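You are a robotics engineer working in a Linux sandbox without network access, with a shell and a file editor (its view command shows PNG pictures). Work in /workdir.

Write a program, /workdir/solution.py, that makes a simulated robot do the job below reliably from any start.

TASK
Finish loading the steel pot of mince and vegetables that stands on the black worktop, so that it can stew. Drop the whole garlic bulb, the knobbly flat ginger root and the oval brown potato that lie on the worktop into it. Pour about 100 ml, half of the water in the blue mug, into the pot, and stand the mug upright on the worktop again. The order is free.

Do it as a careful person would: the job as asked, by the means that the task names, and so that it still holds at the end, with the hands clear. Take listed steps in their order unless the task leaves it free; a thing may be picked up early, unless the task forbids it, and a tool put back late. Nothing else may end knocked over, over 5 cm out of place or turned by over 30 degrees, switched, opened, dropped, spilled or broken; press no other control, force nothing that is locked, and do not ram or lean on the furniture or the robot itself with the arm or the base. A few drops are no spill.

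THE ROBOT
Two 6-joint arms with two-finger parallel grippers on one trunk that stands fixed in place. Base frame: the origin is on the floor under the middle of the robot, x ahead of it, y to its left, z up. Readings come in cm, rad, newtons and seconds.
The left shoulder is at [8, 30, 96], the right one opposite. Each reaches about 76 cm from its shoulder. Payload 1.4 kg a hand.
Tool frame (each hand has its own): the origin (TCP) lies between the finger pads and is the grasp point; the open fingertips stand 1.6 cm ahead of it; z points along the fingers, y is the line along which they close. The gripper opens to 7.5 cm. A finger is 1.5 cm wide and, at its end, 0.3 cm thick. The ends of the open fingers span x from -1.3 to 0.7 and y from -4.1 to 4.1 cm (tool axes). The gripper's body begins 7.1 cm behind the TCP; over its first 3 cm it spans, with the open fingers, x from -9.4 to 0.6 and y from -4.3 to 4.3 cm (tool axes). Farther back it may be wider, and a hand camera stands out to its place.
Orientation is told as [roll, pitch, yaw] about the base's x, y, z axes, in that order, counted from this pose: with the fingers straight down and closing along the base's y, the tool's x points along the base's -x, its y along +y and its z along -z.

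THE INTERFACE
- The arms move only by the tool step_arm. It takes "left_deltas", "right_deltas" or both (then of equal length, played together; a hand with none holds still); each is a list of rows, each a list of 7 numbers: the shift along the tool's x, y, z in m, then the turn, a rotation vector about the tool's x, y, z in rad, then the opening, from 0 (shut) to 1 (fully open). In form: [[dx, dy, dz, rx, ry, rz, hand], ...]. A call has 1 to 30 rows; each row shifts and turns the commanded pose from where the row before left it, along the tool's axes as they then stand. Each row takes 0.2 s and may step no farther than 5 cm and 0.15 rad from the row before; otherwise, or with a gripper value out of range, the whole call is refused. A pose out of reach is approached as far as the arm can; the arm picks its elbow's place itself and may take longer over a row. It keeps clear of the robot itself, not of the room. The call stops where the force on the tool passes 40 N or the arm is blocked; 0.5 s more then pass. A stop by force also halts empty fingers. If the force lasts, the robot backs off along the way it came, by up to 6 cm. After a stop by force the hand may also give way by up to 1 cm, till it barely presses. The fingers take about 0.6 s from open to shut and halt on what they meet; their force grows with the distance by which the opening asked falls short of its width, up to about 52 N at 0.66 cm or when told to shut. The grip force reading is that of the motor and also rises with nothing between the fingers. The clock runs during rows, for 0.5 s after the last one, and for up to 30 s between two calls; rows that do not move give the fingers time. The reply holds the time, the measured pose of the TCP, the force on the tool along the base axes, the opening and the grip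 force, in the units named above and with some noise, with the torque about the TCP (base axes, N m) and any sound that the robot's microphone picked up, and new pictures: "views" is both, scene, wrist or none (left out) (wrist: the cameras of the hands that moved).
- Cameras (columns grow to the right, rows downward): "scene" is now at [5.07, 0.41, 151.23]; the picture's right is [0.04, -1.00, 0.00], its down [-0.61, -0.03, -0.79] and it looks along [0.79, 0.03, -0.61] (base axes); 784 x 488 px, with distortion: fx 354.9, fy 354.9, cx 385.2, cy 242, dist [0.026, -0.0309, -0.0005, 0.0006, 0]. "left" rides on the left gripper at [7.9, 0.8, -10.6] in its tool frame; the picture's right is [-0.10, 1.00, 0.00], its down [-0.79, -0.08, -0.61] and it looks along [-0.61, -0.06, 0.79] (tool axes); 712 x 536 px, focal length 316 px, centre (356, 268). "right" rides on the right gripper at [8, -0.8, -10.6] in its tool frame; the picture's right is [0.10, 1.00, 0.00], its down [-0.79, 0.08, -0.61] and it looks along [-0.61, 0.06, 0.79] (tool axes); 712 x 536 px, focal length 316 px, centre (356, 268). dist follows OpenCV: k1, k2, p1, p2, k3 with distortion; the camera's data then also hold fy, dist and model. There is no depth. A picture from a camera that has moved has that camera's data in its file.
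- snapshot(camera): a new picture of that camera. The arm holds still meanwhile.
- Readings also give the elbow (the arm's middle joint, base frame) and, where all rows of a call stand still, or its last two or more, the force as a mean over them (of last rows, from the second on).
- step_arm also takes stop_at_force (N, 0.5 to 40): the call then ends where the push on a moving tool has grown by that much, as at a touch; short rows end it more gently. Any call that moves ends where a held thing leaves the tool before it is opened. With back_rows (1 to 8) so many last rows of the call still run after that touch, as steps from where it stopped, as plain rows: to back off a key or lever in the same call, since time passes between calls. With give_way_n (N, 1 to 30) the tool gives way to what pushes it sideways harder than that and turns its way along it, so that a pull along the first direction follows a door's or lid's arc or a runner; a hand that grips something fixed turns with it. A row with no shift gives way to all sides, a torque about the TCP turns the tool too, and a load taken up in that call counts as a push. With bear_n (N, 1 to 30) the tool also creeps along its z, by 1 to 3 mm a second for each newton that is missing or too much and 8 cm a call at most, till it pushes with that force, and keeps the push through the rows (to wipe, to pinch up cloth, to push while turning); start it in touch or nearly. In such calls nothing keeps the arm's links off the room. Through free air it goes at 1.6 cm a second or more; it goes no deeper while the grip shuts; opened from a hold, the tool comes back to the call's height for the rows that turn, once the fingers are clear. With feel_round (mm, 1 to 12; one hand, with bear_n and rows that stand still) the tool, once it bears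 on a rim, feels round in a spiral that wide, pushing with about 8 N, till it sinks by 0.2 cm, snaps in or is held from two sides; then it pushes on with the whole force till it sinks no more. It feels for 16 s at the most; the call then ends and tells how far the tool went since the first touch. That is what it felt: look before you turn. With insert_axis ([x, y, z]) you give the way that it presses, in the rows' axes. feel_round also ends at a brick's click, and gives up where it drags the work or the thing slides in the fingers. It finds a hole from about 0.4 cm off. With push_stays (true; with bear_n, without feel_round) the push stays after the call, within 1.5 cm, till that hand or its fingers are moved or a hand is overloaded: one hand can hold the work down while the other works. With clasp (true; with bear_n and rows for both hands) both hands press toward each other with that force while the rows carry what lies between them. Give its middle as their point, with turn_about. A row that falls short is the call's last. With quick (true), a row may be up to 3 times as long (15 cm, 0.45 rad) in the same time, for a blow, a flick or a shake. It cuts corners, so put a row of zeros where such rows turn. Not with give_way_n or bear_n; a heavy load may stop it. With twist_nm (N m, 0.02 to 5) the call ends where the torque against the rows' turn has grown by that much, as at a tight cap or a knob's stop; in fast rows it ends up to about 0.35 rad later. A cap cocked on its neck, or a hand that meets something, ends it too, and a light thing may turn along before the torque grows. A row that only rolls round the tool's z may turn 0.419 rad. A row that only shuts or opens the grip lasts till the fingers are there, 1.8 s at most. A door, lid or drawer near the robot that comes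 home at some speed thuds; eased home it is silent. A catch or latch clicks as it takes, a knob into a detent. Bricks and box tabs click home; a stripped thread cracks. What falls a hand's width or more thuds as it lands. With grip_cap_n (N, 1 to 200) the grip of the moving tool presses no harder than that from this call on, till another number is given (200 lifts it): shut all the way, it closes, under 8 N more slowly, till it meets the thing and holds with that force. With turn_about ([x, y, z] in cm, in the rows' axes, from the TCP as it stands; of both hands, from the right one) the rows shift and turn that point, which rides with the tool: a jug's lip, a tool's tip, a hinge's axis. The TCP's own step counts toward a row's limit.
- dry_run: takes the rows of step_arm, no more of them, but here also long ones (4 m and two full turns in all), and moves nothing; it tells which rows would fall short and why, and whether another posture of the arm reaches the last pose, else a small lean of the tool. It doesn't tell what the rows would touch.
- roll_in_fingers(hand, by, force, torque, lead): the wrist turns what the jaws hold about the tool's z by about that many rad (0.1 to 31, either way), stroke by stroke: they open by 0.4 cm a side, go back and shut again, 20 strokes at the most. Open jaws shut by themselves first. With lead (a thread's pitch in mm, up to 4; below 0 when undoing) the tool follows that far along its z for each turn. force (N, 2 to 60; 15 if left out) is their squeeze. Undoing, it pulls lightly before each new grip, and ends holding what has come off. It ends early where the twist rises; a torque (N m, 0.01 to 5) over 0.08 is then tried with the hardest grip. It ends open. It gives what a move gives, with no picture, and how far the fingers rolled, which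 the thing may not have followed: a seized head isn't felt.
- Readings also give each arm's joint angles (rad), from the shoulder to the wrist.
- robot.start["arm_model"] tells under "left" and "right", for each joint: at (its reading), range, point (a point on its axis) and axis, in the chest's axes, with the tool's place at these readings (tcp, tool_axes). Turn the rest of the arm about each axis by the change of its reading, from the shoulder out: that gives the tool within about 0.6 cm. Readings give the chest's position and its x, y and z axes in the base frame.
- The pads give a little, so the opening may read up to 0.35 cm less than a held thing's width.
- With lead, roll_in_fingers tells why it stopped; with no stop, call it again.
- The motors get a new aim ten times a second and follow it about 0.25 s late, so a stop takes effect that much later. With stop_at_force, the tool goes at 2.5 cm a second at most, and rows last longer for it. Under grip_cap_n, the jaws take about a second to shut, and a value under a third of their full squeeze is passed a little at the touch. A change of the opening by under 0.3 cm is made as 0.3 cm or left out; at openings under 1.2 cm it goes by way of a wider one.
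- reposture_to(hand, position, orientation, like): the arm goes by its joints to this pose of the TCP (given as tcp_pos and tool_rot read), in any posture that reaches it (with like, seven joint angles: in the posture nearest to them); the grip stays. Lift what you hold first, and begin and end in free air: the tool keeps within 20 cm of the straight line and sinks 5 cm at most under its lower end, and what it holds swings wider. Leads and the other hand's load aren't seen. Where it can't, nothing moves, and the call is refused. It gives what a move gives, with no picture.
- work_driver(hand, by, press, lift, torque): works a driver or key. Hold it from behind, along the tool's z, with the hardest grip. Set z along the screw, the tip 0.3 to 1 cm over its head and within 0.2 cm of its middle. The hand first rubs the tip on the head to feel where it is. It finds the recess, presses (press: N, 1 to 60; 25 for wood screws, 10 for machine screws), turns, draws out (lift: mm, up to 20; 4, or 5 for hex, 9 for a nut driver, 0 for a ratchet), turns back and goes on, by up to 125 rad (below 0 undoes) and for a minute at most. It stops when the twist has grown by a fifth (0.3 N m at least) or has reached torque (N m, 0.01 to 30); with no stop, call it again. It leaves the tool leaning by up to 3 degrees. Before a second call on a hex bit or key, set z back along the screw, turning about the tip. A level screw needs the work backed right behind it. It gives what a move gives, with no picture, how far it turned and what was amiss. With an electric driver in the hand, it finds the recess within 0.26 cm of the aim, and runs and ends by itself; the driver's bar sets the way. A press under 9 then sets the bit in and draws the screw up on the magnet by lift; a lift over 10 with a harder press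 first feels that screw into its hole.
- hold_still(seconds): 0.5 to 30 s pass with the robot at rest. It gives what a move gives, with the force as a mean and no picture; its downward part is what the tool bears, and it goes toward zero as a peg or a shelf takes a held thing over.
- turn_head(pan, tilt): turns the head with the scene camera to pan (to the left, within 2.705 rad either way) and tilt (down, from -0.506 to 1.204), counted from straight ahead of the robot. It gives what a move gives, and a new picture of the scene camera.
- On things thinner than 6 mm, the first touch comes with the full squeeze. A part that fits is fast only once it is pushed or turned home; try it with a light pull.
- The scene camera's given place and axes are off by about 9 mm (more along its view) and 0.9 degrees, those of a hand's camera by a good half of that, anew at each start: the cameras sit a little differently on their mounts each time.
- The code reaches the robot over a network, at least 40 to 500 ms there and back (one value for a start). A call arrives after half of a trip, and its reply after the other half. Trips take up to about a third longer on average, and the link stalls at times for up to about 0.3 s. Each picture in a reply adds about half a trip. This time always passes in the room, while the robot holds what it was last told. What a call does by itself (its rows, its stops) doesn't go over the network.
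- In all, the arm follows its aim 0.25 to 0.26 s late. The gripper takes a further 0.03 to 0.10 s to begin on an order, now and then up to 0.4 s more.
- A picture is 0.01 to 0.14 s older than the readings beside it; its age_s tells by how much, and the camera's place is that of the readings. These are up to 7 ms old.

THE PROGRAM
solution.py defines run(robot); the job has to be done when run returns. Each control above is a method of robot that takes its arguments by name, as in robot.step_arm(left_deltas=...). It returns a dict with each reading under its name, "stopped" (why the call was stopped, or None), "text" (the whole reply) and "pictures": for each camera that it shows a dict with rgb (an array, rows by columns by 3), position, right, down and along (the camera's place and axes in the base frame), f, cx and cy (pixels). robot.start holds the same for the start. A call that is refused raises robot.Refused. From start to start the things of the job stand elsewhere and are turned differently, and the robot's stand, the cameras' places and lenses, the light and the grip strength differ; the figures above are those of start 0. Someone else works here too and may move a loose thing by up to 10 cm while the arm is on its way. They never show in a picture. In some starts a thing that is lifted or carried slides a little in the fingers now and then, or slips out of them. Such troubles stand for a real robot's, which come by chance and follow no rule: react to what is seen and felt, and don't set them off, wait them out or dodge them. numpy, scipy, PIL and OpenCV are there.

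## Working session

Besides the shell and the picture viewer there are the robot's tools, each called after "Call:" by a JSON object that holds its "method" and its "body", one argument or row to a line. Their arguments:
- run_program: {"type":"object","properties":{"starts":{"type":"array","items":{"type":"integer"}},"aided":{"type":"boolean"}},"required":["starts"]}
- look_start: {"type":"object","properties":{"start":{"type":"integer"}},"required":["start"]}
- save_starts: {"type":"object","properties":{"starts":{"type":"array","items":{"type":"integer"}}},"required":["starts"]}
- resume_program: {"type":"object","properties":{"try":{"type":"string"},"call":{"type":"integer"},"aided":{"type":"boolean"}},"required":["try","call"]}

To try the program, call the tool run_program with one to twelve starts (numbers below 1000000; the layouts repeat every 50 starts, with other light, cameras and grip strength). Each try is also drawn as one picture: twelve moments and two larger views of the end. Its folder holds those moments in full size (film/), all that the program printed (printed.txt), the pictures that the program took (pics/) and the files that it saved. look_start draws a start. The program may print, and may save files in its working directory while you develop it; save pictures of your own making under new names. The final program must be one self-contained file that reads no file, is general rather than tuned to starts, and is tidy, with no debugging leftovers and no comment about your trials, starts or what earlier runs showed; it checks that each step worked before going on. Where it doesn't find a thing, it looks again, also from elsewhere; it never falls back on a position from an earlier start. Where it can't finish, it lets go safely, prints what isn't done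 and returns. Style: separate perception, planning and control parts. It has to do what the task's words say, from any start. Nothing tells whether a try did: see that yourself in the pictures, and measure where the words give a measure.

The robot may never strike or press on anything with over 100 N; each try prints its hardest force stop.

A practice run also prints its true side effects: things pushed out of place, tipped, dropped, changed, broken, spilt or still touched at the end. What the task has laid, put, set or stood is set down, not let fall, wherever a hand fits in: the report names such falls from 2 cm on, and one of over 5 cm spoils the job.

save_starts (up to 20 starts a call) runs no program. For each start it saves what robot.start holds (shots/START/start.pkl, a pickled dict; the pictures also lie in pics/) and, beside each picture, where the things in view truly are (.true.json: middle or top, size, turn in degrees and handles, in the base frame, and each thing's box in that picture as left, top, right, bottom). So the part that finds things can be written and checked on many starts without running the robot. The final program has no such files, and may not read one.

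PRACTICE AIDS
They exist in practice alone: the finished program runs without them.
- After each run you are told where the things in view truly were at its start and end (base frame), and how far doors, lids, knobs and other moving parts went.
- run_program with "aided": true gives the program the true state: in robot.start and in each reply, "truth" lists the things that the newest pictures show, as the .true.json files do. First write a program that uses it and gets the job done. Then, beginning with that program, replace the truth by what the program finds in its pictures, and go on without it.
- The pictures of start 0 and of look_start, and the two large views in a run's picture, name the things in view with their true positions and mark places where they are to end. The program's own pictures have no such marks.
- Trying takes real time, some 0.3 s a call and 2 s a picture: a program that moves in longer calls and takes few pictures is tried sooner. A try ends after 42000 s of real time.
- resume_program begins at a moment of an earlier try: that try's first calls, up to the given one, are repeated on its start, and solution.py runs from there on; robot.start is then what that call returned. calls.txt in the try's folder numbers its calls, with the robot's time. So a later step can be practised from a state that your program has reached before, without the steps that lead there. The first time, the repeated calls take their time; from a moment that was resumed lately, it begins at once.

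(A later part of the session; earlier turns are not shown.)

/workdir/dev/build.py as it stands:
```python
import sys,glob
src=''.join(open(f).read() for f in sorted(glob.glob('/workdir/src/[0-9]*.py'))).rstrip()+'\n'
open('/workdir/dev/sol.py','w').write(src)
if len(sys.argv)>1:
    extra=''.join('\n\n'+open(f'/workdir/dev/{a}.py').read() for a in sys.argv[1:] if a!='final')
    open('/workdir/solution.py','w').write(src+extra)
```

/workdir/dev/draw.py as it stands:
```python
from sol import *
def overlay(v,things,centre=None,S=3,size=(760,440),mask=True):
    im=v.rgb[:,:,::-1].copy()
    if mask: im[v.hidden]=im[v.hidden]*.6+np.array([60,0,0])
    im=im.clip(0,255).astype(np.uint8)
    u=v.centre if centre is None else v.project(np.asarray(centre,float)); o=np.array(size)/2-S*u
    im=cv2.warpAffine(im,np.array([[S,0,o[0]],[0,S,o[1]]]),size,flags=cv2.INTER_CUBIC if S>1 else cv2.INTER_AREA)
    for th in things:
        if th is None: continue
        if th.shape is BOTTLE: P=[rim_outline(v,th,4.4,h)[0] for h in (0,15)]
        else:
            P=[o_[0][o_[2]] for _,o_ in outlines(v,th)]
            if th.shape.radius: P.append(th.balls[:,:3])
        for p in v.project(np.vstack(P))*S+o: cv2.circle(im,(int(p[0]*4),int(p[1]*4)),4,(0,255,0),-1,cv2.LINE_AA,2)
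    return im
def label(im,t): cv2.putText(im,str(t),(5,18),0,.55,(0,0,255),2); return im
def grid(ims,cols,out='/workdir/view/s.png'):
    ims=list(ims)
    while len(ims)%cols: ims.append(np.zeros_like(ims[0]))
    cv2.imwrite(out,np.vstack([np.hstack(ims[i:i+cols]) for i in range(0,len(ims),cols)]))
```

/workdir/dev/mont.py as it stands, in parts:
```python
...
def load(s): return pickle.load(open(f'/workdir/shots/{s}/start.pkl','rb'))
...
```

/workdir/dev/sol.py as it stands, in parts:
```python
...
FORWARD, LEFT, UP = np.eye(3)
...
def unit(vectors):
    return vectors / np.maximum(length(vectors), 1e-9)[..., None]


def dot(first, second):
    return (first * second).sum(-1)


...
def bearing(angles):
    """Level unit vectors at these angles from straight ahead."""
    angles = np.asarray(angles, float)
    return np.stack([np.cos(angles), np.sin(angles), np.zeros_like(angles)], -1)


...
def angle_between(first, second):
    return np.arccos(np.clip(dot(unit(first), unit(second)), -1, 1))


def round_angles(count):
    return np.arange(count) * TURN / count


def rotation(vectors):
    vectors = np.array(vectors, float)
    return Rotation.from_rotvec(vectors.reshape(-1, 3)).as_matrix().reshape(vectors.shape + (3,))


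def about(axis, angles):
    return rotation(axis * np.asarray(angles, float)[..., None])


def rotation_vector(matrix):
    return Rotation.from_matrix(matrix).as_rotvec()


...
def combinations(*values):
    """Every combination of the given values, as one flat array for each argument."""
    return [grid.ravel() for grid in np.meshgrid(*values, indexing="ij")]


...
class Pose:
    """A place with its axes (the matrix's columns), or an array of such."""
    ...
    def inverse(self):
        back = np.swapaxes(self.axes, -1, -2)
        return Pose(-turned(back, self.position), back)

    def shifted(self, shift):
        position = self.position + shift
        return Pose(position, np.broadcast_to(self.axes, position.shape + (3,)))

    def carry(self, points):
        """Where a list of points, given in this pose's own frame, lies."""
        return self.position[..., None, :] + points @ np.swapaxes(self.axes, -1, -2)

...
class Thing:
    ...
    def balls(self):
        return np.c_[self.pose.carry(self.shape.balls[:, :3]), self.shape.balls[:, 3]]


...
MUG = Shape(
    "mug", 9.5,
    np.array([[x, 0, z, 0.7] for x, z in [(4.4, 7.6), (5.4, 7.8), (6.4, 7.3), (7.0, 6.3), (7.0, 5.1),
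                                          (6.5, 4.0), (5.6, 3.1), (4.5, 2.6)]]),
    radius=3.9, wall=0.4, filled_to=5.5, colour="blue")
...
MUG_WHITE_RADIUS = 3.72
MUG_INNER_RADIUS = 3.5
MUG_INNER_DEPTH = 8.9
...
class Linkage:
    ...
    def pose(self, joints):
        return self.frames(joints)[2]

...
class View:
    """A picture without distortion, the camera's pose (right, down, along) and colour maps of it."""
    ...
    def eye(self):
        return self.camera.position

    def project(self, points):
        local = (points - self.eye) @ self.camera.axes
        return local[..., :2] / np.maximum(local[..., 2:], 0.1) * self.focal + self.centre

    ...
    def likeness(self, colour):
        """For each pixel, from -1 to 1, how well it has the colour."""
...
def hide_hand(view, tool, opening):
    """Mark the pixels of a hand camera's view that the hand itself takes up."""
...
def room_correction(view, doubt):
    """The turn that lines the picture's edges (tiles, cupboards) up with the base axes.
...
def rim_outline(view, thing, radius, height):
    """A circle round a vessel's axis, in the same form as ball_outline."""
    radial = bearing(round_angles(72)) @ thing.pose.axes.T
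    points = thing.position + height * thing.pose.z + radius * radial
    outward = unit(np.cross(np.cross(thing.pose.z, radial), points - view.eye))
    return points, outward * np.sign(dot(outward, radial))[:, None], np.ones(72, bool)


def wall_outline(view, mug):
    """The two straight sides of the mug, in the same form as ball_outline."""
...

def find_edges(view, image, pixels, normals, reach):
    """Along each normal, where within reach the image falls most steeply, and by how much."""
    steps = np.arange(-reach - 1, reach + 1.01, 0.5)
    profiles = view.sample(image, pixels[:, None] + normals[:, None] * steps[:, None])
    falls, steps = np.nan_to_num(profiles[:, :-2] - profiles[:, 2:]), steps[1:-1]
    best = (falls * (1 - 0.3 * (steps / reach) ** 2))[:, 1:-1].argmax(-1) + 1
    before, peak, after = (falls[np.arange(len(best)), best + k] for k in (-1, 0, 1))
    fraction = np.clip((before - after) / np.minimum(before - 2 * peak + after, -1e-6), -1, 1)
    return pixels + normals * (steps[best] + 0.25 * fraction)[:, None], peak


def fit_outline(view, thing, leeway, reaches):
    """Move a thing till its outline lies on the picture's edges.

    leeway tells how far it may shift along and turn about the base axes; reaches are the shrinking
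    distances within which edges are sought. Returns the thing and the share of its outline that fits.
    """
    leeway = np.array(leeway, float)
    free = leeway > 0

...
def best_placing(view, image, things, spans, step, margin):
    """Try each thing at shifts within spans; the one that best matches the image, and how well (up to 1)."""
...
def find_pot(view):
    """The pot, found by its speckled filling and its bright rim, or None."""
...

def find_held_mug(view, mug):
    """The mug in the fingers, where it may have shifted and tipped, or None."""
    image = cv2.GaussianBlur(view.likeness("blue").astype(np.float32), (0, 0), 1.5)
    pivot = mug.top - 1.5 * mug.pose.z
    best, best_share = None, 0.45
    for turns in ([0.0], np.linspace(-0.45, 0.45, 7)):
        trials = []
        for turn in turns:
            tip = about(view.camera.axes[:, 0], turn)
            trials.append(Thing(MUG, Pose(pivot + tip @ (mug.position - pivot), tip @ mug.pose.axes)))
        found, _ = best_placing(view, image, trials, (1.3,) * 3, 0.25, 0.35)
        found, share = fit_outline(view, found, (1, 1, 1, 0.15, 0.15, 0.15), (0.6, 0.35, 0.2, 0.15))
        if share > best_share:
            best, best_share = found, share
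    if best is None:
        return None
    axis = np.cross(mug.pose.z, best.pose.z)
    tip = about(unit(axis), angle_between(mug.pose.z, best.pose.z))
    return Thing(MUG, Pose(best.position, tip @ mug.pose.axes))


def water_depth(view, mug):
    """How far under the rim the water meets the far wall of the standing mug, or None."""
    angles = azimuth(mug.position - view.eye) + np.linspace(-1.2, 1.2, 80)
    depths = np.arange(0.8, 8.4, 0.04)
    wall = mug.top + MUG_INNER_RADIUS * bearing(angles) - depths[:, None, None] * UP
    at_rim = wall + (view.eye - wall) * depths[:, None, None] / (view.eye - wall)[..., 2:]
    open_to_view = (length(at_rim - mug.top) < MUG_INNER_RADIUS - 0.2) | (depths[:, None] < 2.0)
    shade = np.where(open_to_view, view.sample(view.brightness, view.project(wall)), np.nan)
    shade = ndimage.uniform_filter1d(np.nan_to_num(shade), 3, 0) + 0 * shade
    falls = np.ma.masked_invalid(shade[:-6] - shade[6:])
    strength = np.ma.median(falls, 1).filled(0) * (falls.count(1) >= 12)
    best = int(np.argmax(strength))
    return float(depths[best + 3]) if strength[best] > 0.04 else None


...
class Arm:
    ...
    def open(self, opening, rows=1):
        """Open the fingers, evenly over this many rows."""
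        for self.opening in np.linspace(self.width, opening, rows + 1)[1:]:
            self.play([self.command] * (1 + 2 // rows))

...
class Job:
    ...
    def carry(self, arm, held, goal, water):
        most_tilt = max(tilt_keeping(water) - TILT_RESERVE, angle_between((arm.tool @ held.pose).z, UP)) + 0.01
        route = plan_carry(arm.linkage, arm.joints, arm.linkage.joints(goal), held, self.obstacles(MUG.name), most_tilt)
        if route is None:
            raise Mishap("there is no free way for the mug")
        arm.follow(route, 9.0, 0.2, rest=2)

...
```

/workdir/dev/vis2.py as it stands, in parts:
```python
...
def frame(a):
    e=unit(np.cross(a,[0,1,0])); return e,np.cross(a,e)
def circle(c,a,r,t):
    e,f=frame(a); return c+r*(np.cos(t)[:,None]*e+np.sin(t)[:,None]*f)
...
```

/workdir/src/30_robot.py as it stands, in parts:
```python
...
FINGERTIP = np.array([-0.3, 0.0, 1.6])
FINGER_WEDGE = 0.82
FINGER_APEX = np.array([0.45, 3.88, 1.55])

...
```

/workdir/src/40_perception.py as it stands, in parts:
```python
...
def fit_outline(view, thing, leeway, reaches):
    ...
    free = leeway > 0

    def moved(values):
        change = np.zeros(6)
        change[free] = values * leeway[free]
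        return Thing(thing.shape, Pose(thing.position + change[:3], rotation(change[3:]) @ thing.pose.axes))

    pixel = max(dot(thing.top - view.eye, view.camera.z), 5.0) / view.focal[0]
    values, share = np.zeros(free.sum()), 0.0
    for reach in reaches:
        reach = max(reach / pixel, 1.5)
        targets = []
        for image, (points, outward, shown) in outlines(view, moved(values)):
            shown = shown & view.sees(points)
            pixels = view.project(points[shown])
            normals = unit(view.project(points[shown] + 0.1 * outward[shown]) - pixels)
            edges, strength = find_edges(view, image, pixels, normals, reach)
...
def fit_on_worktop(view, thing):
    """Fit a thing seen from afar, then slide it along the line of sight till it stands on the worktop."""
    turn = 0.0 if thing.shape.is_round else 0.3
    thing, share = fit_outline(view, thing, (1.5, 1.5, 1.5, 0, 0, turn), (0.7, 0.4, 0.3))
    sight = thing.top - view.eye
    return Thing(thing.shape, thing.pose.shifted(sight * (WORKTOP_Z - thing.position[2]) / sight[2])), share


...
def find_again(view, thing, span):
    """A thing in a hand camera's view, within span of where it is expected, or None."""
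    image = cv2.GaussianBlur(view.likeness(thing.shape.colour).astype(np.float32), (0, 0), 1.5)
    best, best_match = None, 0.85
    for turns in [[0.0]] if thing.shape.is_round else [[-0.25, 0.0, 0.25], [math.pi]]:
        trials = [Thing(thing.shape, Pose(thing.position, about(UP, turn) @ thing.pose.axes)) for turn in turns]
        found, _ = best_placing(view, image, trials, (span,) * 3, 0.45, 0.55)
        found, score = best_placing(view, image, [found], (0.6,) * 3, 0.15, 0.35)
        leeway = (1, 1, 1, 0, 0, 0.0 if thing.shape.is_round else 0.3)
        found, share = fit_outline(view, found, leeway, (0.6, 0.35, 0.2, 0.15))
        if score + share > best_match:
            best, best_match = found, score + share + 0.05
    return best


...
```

```bash
cd /workdir; python3 - <<'E'
import re
p='src/40_perception.py'; s=open(p).read()
s=s.replace('''def find_edges(view,''','''def blue_outlines(view, mug):
    """The borders of the mug's blue outer wall, which stay clear in any light: sides, foot and near rim."""
    toward = bearing(round_angles(72)) @ mug.pose.axes.T @ unit(view.eye - mug.top)
    rim, inward, _ = rim_outline(view, mug, MUG_WHITE_RADIUS, MUG.height)
    foot, outward, _ = rim_outline(view, mug, *MUG_FOOT)
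    borders = [wall_outline(view, mug), (rim, -inward, toward > 0.4), (foot, outward, toward > 0.4)]
    return [(view.blueness, border) for border in borders]


def find_edges(view,''')
s=s.replace("def fit_outline(view, thing, leeway, reaches):","def fit_outline(view, thing, leeway, reaches, outlines=outlines):")
a=s.index('def find_held_mug'); b=s.index('def water_depth')
s=s[:a]+'''def find_held_mug(view, mug):
    """The mug in the fingers, or None; all in the tool frame. It can slide and swing between the jaws."""
    image = cv2.GaussianBlur(view.likeness("blue").astype(np.float32), (0, 0), 1.5)
    swung = [Thing(MUG, Pose(np.zeros(3), about(LEFT, turn)) @ mug.pose) for turn in np.linspace(-0.5, 0.5, 11)]
    best, best_share = None, 0.45
    for trial in (mug, best_placing(view, image, swung, (1.8, 0.4, 1.8), 0.3, 0.35)[0]):
        found, share = fit_outline(view, trial, (1, 0.5, 1, 0.03, 0.2, 0.03), (0.7, 0.4, 0.25, 0.2), blue_outlines)
        if share > best_share:
            best, best_share = found, share + 0.05
    if best is None:
        return None
    tip = about(unit(np.cross(mug.pose.z, best.pose.z)), angle_between(mug.pose.z, best.pose.z))
    return Thing(MUG, Pose(best.position, tip @ mug.pose.axes))


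'''+s[b:]
open(p,'w').write(s)
p='src/20_things.py'; s=open(p).read()
s=s.replace("MUG_INNER_RADIUS = 3.5","MUG_FOOT = (3.5, 0.2)\nMUG_INNER_RADIUS = 3.5")
open(p,'w').write(s)
E
python3 dev/build.py
cat > dev/th.py <<'E'
import sys,pickle,time; sys.path.insert(0,'/workdir/dev')
import sol; from sol import *
from draw import *
np.set_printoptions(suppress=True,precision=2,linewidth=200)
D=pickle.load(open('/workdir/dev/held7.pkl','rb'))
def vw(o):
    v=View(o['pic']); v.camera=Pose(*o['mount']); hide_hand(v,Pose(np.zeros(3),np.eye(3)),o['width']); return v
def ov(v,th,S=2.2,size=(520,440)):
    im=v.rgb[:,:,::-1].clip(0,255).astype(np.uint8).copy()
    u=v.project(th.position+5*th.pose.z); o=np.array(size)/2-S*u
    im=cv2.warpAffine(im,np.array([[S,0,o[0]],[0,S,o[1]]]),size,flags=cv2.INTER_CUBIC)
    P=np.vstack([o_[0][o_[2]] for _,o_ in blue_outlines(v,th)]+[th.balls[:,:3]])
    for p in v.project(P)*S+o: cv2.circle(im,(int(p[0]*4),int(p[1]*4)),5,(0,255,0),-1,cv2.LINE_AA,2)
    return im
if __name__=='__main__':
    ims=[]
    ref={61:63,63:63,66:63,71:63,76:63,79:63,101:103,103:103,106:103,110:103,113:103}
    by={o['i']:o for o in D}
    for o in D:
        h=Thing(MUG,Pose(*by[{63:66,103:106}.get(ref.get(o['i']),139)]['held'])); v=vw(o); t=time.time()
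        f=find_held_mug(v,h)
        sh=fit_outline(v,f,(1,.5,1,.03,.2,.03),(.2,),blue_outlines)[1]
        print(o['i'],'top',(h.pose.inverse()@f.pose).carry(np.array([9.5*UP]))[0]-9.5*UP,'rot(tool)',np.degrees(rotation_vector(f.pose.axes@h.pose.axes.T)),'tilt %.1f'%np.degrees(angle_between((Pose(*o['tool'])@f.pose).z,UP)),o['truth']['tilt'],'share %.2f'%sh,'%.1fs'%(time.time()-t))
        if o['i'] in(63,66,71,76,149,153): ims.append(label(ov(v,f),o['i']))
    grid(ims,3)
E
python3 dev/th.py
```

```text
61 top [-0.02  0.16 -0.18] rot(tool) [-0.62  1.5   0.41] tilt 1.2 2 share 0.89 0.3s
63 top [-0.02  0.17 -0.19] rot(tool) [-0.7   1.59  0.45] tilt 2.0 1 share 0.89 0.3s
66 top [-0.05  0.31 -0.65] rot(tool) [-0.92  0.3   0.52] tilt 37.8 38 share 0.86 0.3s
71 top [ 0.01  0.02 -0.41] rot(tool) [-0.72 -1.16  0.36] tilt 57.3 56 share 0.70 0.3s
76 top [-0.01  0.13 -0.89] rot(tool) [-1.98  1.26  1.16] tilt 57.4 57 share 0.67 0.3s
79 top [-0.04  0.22 -1.27] rot(tool) [-3.36  4.39  2.05] tilt 4.9 3 share 0.89 0.3s
101 top [-0.02  0.1  -0.1 ] rot(tool) [-0.34  0.82  0.2 ] tilt 0.6 1 share 0.90 0.2s
103 top [-0.02  0.13 -0.13] rot(tool) [-0.53  1.06  0.3 ] tilt 1.2 1 share 0.90 0.3s
106 top [ 0.    0.07 -0.03] rot(tool) [-0.09 -0.27  0.05] tilt 49.3 49 share 0.75 0.3s
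110 top [-0.07  0.33 -0.35] rot(tool) [-0.35  1.52  0.21] tilt 55.9 56 share 0.69 0.3s
113 top [ 0.01  0.14 -0.56] rot(tool) [-0.9  -0.48  0.48] tilt 1.7 3 share 0.90 0.3s
134 top [-0.03  0.15 -0.15] rot(tool) [-0.56  1.34  0.36] tilt 0.9 2 share 0.92 0.3s
136 top [-0.03  0.15 -0.16] rot(tool) [-0.56  1.47  0.36] tilt 2.2 1 share 0.93 0.3s
139 top [-0.01  0.13 -0.07] rot(tool) [ 0.02  0.2  -0.  ] tilt 49.2 49 share 0.81 0.3s
143 top [-0.93  2.23 -1.72] rot(tool) [-1.2  10.38  1.02] tilt 47.8 57 share 0.69 0.3s
149 top [-0.85  2.02 -1.53] rot(tool) [-1.02  9.16  0.88] tilt 60.7 69 share 0.68 0.3s
153 top [-0.09  0.21 -0.42] rot(tool) [-0.13  1.56  0.13] tilt 21.6 22 share 0.91 0.3s
```

View /workdir/view/s.png

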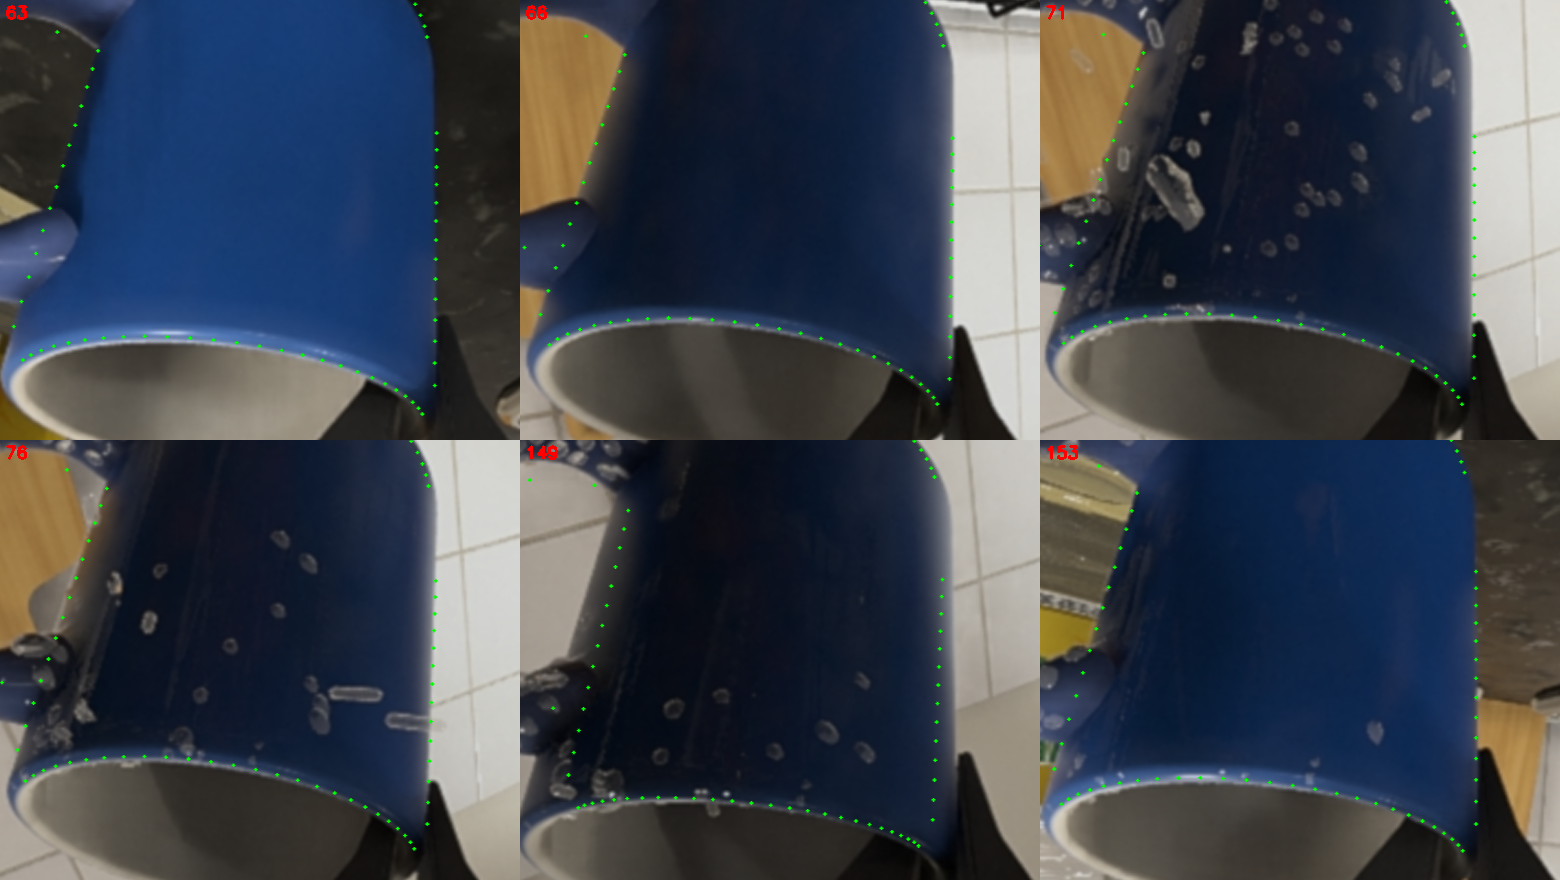

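```bash
cd /workdir; python3 - <<'E'
p='src/40_perception.py'; s=open(p).read()
s=s.replace('''def fit_outline(view, thing, leeway, reaches, outlines=outlines):
    """Move a thing till its outline lies on the picture's edges.

    leeway tells how far it may shift along and turn about the base axes; reaches are the shrinking
    distances within which edges are sought. Returns the thing and the share of its outline that fits.
    """
    leeway = np.array(leeway, float)
    free = leeway > 0

    def moved(values):
        change = np.zeros(6)
        change[free] = values * leeway[free]
''','''def standing_freedoms(shape, shift):
    """A standing thing may shift and, unless it is round, turn about the upright."""
    return np.diag([shift, shift, shift, 0, 0, 0.3])[[0, 1, 2] if shape.is_round else [0, 1, 2, 5]]


def fit_outline(view, thing, freedoms, reaches, outlines=outlines):
    """Move a thing till its outline lies on the picture's edges.

    Each row of freedoms is a likely step: a shift and a turn about the thing's foot. reaches are the
    shrinking distances within which edges are sought. Returns the thing and the share of outline that fits.
    """
    def moved(values):
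        change = values @ freedoms
''')
s=s.replace("values, share = np.zeros(free.sum()), 0.0","values, share = np.zeros(len(freedoms)), 0.0")
s=s.replace('''    turn = 0.0 if thing.shape.is_round else 0.3
    thing, share = fit_outline(view, thing, (1.5, 1.5, 1.5, 0, 0, turn), (0.7, 0.4, 0.3))''','''    thing, share = fit_outline(view, thing, standing_freedoms(thing.shape, 1.5), (0.7, 0.4, 0.3))''')
s=s.replace('''        leeway = (1, 1, 1, 0, 0, 0.0 if thing.shape.is_round else 0.3)
        found, share = fit_outline(view, found, leeway, (0.6, 0.35, 0.2, 0.15))''','''        found, share = fit_outline(view, found, standing_freedoms(thing.shape, 1.0), (0.6, 0.35, 0.2, 0.15))''')
a=s.index('def find_held_mug'); b=s.index('def water_depth')
s=s[:a]+'''def find_held_mug(view, mug, just_taken):
    """The mug in the fingers, or None; all in the tool frame.

    Once the fingers have centred it, it can only slide off their wedge and swing about the pinch.
    """
    pinch = FINGERTIP - 1.5 * OFF_THE_FINGERS

    def freedoms(thing):
        shifts = np.eye(3) if just_taken else OFF_THE_FINGERS[None]
        turns = np.array([0.1 * LEFT, 0.03 * np.cross(LEFT, thing.pose.z)])
        return np.block([[shifts, 0 * shifts], [np.cross(turns, thing.position - pinch), turns]])

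    image = cv2.GaussianBlur(view.likeness("blue").astype(np.float32), (0, 0), 1.5)
    slipped = [Thing(MUG, Pose(pinch + slide * OFF_THE_FINGERS, about(LEFT, swing)) @ mug.pose.shifted(-pinch))
               for slide, swing in zip(*combinations(np.arange(-0.6, 2.0, 0.3), np.linspace(-0.5, 0.5, 15)))]
    best, best_share = None, 0.35
    for trial in (mug, best_placing(view, image, slipped, (0, 0, 0), 1.0, 0.35)[0]):
        found, share = fit_outline(view, trial, freedoms(trial), (0.7, 0.4, 0.25, 0.2), blue_outlines)
        if share > best_share:
            best, best_share = found, share + 0.05
    return best


'''+s[b:]
open(p,'w').write(s)
p='src/30_robot.py'; s=open(p).read()
s=s.replace("FINGER_APEX =","OFF_THE_FINGERS = np.array([math.sin(FINGER_WEDGE / 2), 0.0, math.cos(FINGER_WEDGE / 2)])\nFINGER_APEX =")
open(p,'w').write(s)
p='dev/th.py'; s=open(p).read()
a=s.index("if __name__")
s=s[:a].replace("S=2.2","S=1.6")+'''if __name__=='__main__':
    ims=[]
    fo=sol.fit_outline; SH=[]
    def g(*a,**k): r=fo(*a,**k); SH.append(round(float(r[1]),2)); return r
    sol.fit_outline=g
    for o in D:
        first=o['i'] in(61,101,134)
        if first: h=Thing(MUG,Pose(*o['held']))
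        v=vw(o); t=time.time(); SH.clear()
        f=find_held_mug(v,h,first)
        if first: h0=f
        print(o['i'],'top',(h0.pose.inverse()@f.pose).carry(np.array([9.5*UP]))[0]-9.5*UP,'rot(tool)',np.degrees(rotation_vector(f.pose.axes@h0.pose.axes.T)),'tilt %.1f'%np.degrees(angle_between((Pose(*o['tool'])@f.pose).z,UP)),o['truth']['tilt'],'share',SH,'%.1fs'%(time.time()-t),'depth %.2f'%dot(f.top-FINGERTIP,f.pose.z),o['width'])
        if o['i'] in(63,66,71,76,149,153): ims.append(label(ov(v,f),o['i']))
        h=f
    grid(ims,3)
'''
open(p,'w').write(s)
E
python3 dev/build.py; python3 dev/th.py
```

```text
61 top [-0. -0. -0.] rot(tool) [0. 0. 0.] tilt 1.6 2 share [0.89, 0.89] 0.3s depth 2.34 0.59
63 top [-0.  0. -0.] rot(tool) [-0.04  0.06  0.02] tilt 1.2 1 share [0.89, 0.9] 0.2s depth 2.33 0.59
66 top [-0.02  0.01 -0.41] rot(tool) [-0.34 -1.35  0.2 ] tilt 38.5 38 share [0.83, 0.83] 0.2s depth 1.97 0.55
71 top [-0.01  0.01 -0.39] rot(tool) [-0.41 -1.63  0.24] tilt 56.9 56 share [0.68, 0.68] 0.2s depth 2.00 0.55
76 top [-0.04  0.07 -0.82] rot(tool) [-1.75  0.42  0.99] tilt 57.3 57 share [0.65, 0.64] 0.2s depth 1.63 0.5
79 top [-0.06  0.09 -1.1 ] rot(tool) [-2.43  3.11  1.45] tilt 4.0 3 share [0.9, 0.9] 0.2s depth 1.37 0.49
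101 top [-0.  0. -0.] rot(tool) [0. 0. 0.] tilt 0.6 1 share [0.9, 0.9] 0.3s depth 2.53 0.64
103 top [-0.    0.   -0.01] rot(tool) [-0.05  0.07  0.03] tilt 1.0 1 share [0.91, 0.91] 0.2s depth 2.52 0.64
106 top [ 0.01 -0.02  0.05] rot(tool) [ 0.25 -1.05 -0.14] tilt 49.3 49 share [0.74, 0.74] 0.2s depth 2.57 0.64
110 top [-0.01  0.   -0.1 ] rot(tool) [ 0.18 -0.26 -0.11] tilt 56.8 56 share [0.69, 0.69] 0.2s depth 2.42 0.62
113 top [-0.01  0.02 -0.46] rot(tool) [-0.16 -1.38  0.09] tilt 1.7 3 share [0.88, 0.88] 0.2s depth 2.10 0.59
134 top [ 0. -0. -0.] rot(tool) [0. 0. 0.] tilt 1.5 2 share [0.9, 0.9] 0.3s depth 2.75 0.62
136 top [-0.  0. -0.] rot(tool) [ 0.04  0.08 -0.02] tilt 1.4 1 share [0.91, 0.91] 0.2s depth 2.74 0.62
139 top [ 0.   -0.03  0.06] rot(tool) [ 0.53 -0.96 -0.3 ] tilt 49.5 49 share [0.79, 0.76] 0.2s depth 2.79 0.62
143 top [ 0.01 -0.03  0.07] rot(tool) [ 0.58 -1.03 -0.33] tilt 57.6 57 share [0.71, 0.71] 0.2s depth 2.80 0.62
149 top [ 0.01 -0.03  0.09] rot(tool) [ 0.6  -1.07 -0.34] tilt 69.5 69 share [0.63, 0.64] 0.3s depth 2.81 0.62
153 top [-0.03  0.02 -0.26] rot(tool) [ 0.24  0.25 -0.15] tilt 22.2 22 share [0.89, 0.89] 0.3s depth 2.47 0.59
```

View /workdir/view/s.png

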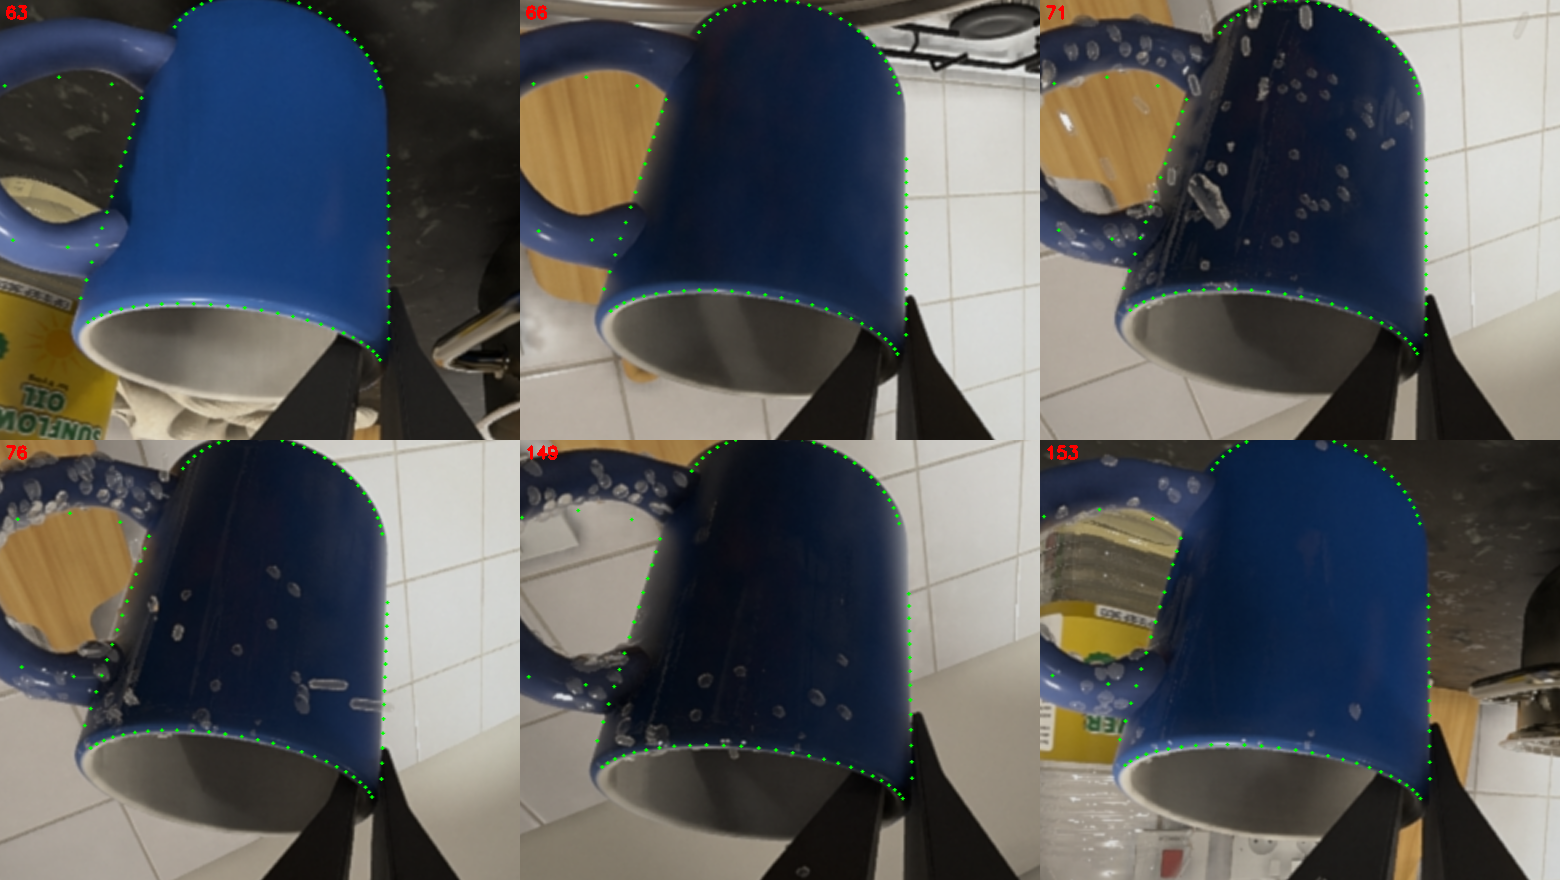

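```bash
cd /workdir; grep 'pos \[' runs/007_start13/dbg.txt | cut -c1-150; cat > dev/tpot.py <<'E'
import sys,pickle; sys.path.insert(0,'/workdir/dev')
from sol import *; from draw import *
start,calls=pickle.load(open(sys.argv[1]+'/calls.pkl','rb'))
ims=[];ims2=[]
for i,(n,k,r) in enumerate(calls):
    if n=='turn_head' and i+1 in (11,22,36,49,164):
        v=View(r['pictures']['scene']); v.camera=Pose(v.eye,rotation(room_correction(v,.018)[0])@v.camera.axes)
        pot=find_pot(v); ims.append(label(overlay(v,[],pot.top-3*UP,2.0,(380,340),False),i+1))
        v.rgb=np.stack([v.likeness('tan'),v.likeness('white'),v.likeness('speckled')],-1)*127+127
        ims2.append(overlay(v,[],pot.top-3*UP,2.0,(380,340),False))
grid(ims+ims2,5)
E
python3 dev/tpot.py runs/007_start13
```

```text
[13|32s]   learn r pos [-0.29  0.56 -0.33] off [ 0.5  0.   0.1 -0.8 -2.1  0.1] base [-0.3   0.43 -0.17]
[15|34s]   learn r pos [-0.04  0.05  0.18] off [ 0.6 -0.   0.1 -0.8 -2.2  0.2] base [-0.3   0.44 -0.05]
[25|67s]   learn l pos [ 0.51  1.01 -0.48] off [-0.3  0.5  0.5  0.1 -0.1  8.4] base [ 0.35  0.89 -0.23]
[27|70s]   learn l pos [-0.23 -0.12  0.14] off [-0.4  0.5  0.6  0.1  0.1  8.3] base [ 0.25  0.83 -0.16]
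[39|105s]   learn l pos [-0.61 -0.25  0.65] off [-0.1  0.7 -0.3 -0.3 -0.3  8.3] base [-0.33  0.81  0.29]
[41|109s]   learn l pos [-0.24  0.28  0.14] off [-0.1  0.6 -0.3 -0.4 -0.5  8.4] base [-0.42  0.94  0.41]
[52|139s]   learn r pos [-0.22 -0.13 -0.21] off [ 0.6  0.3 -0.1 -0.7 -2.3  0.3] base [-0.47  0.41 -0.16]
[54|147s]   learn r pos [ 0.06  0.5  -0.08] off [ 0.7  0.2 -0.1 -0.7 -2.4  0.3] base [-0.44  0.6  -0.25]
[57|151s]   learn r pos [ 0.05 -0.34  0.21] off [ 0.5  0.2 -0.1 -0.6 -2.4  0.2] base [-0.41  0.5  -0.11]
[93|233s]   learn r pos [-0.22 -0.07 -0.  ] off [ 0.5  0.2 -0.  -0.5 -2.2  0.6] base [-0.5   0.53 -0.16]
[95|241s]   learn r pos [ 0.17  0.46 -0.07] off [ 0.5  0.1 -0.1 -0.5 -2.3  0.6] base [-0.42  0.71 -0.23]
[97|245s]   learn r pos [-0.05 -0.36  0.03] off [ 0.4  0.  -0.1 -0.6 -2.4  0.6] base [-0.45  0.59 -0.25]
[126|313s]   learn r pos [-0.2  -0.23 -0.11] off [ 0.8  0.  -0.1 -0.6 -2.3  0.9] base [-0.51  0.48 -0.32]
[128|322s]   learn r pos [0.14 0.41 0.04] off [ 0.7  0.  -0.1 -0.5 -2.3  0.7] base [-0.43  0.63 -0.31]
[130|325s]   learn r pos [-0.01 -0.31  0.12] off [ 0.6 -0.  -0.1 -0.5 -2.4  0.7] base [-0.44  0.55 -0.24]
[166|408s]   learn r pos [ 0.09 -0.08  0.09] off [ 0.5  0.1  0.  -0.3 -2.1  0.6] base [-0.41  0.53 -0.21]
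```

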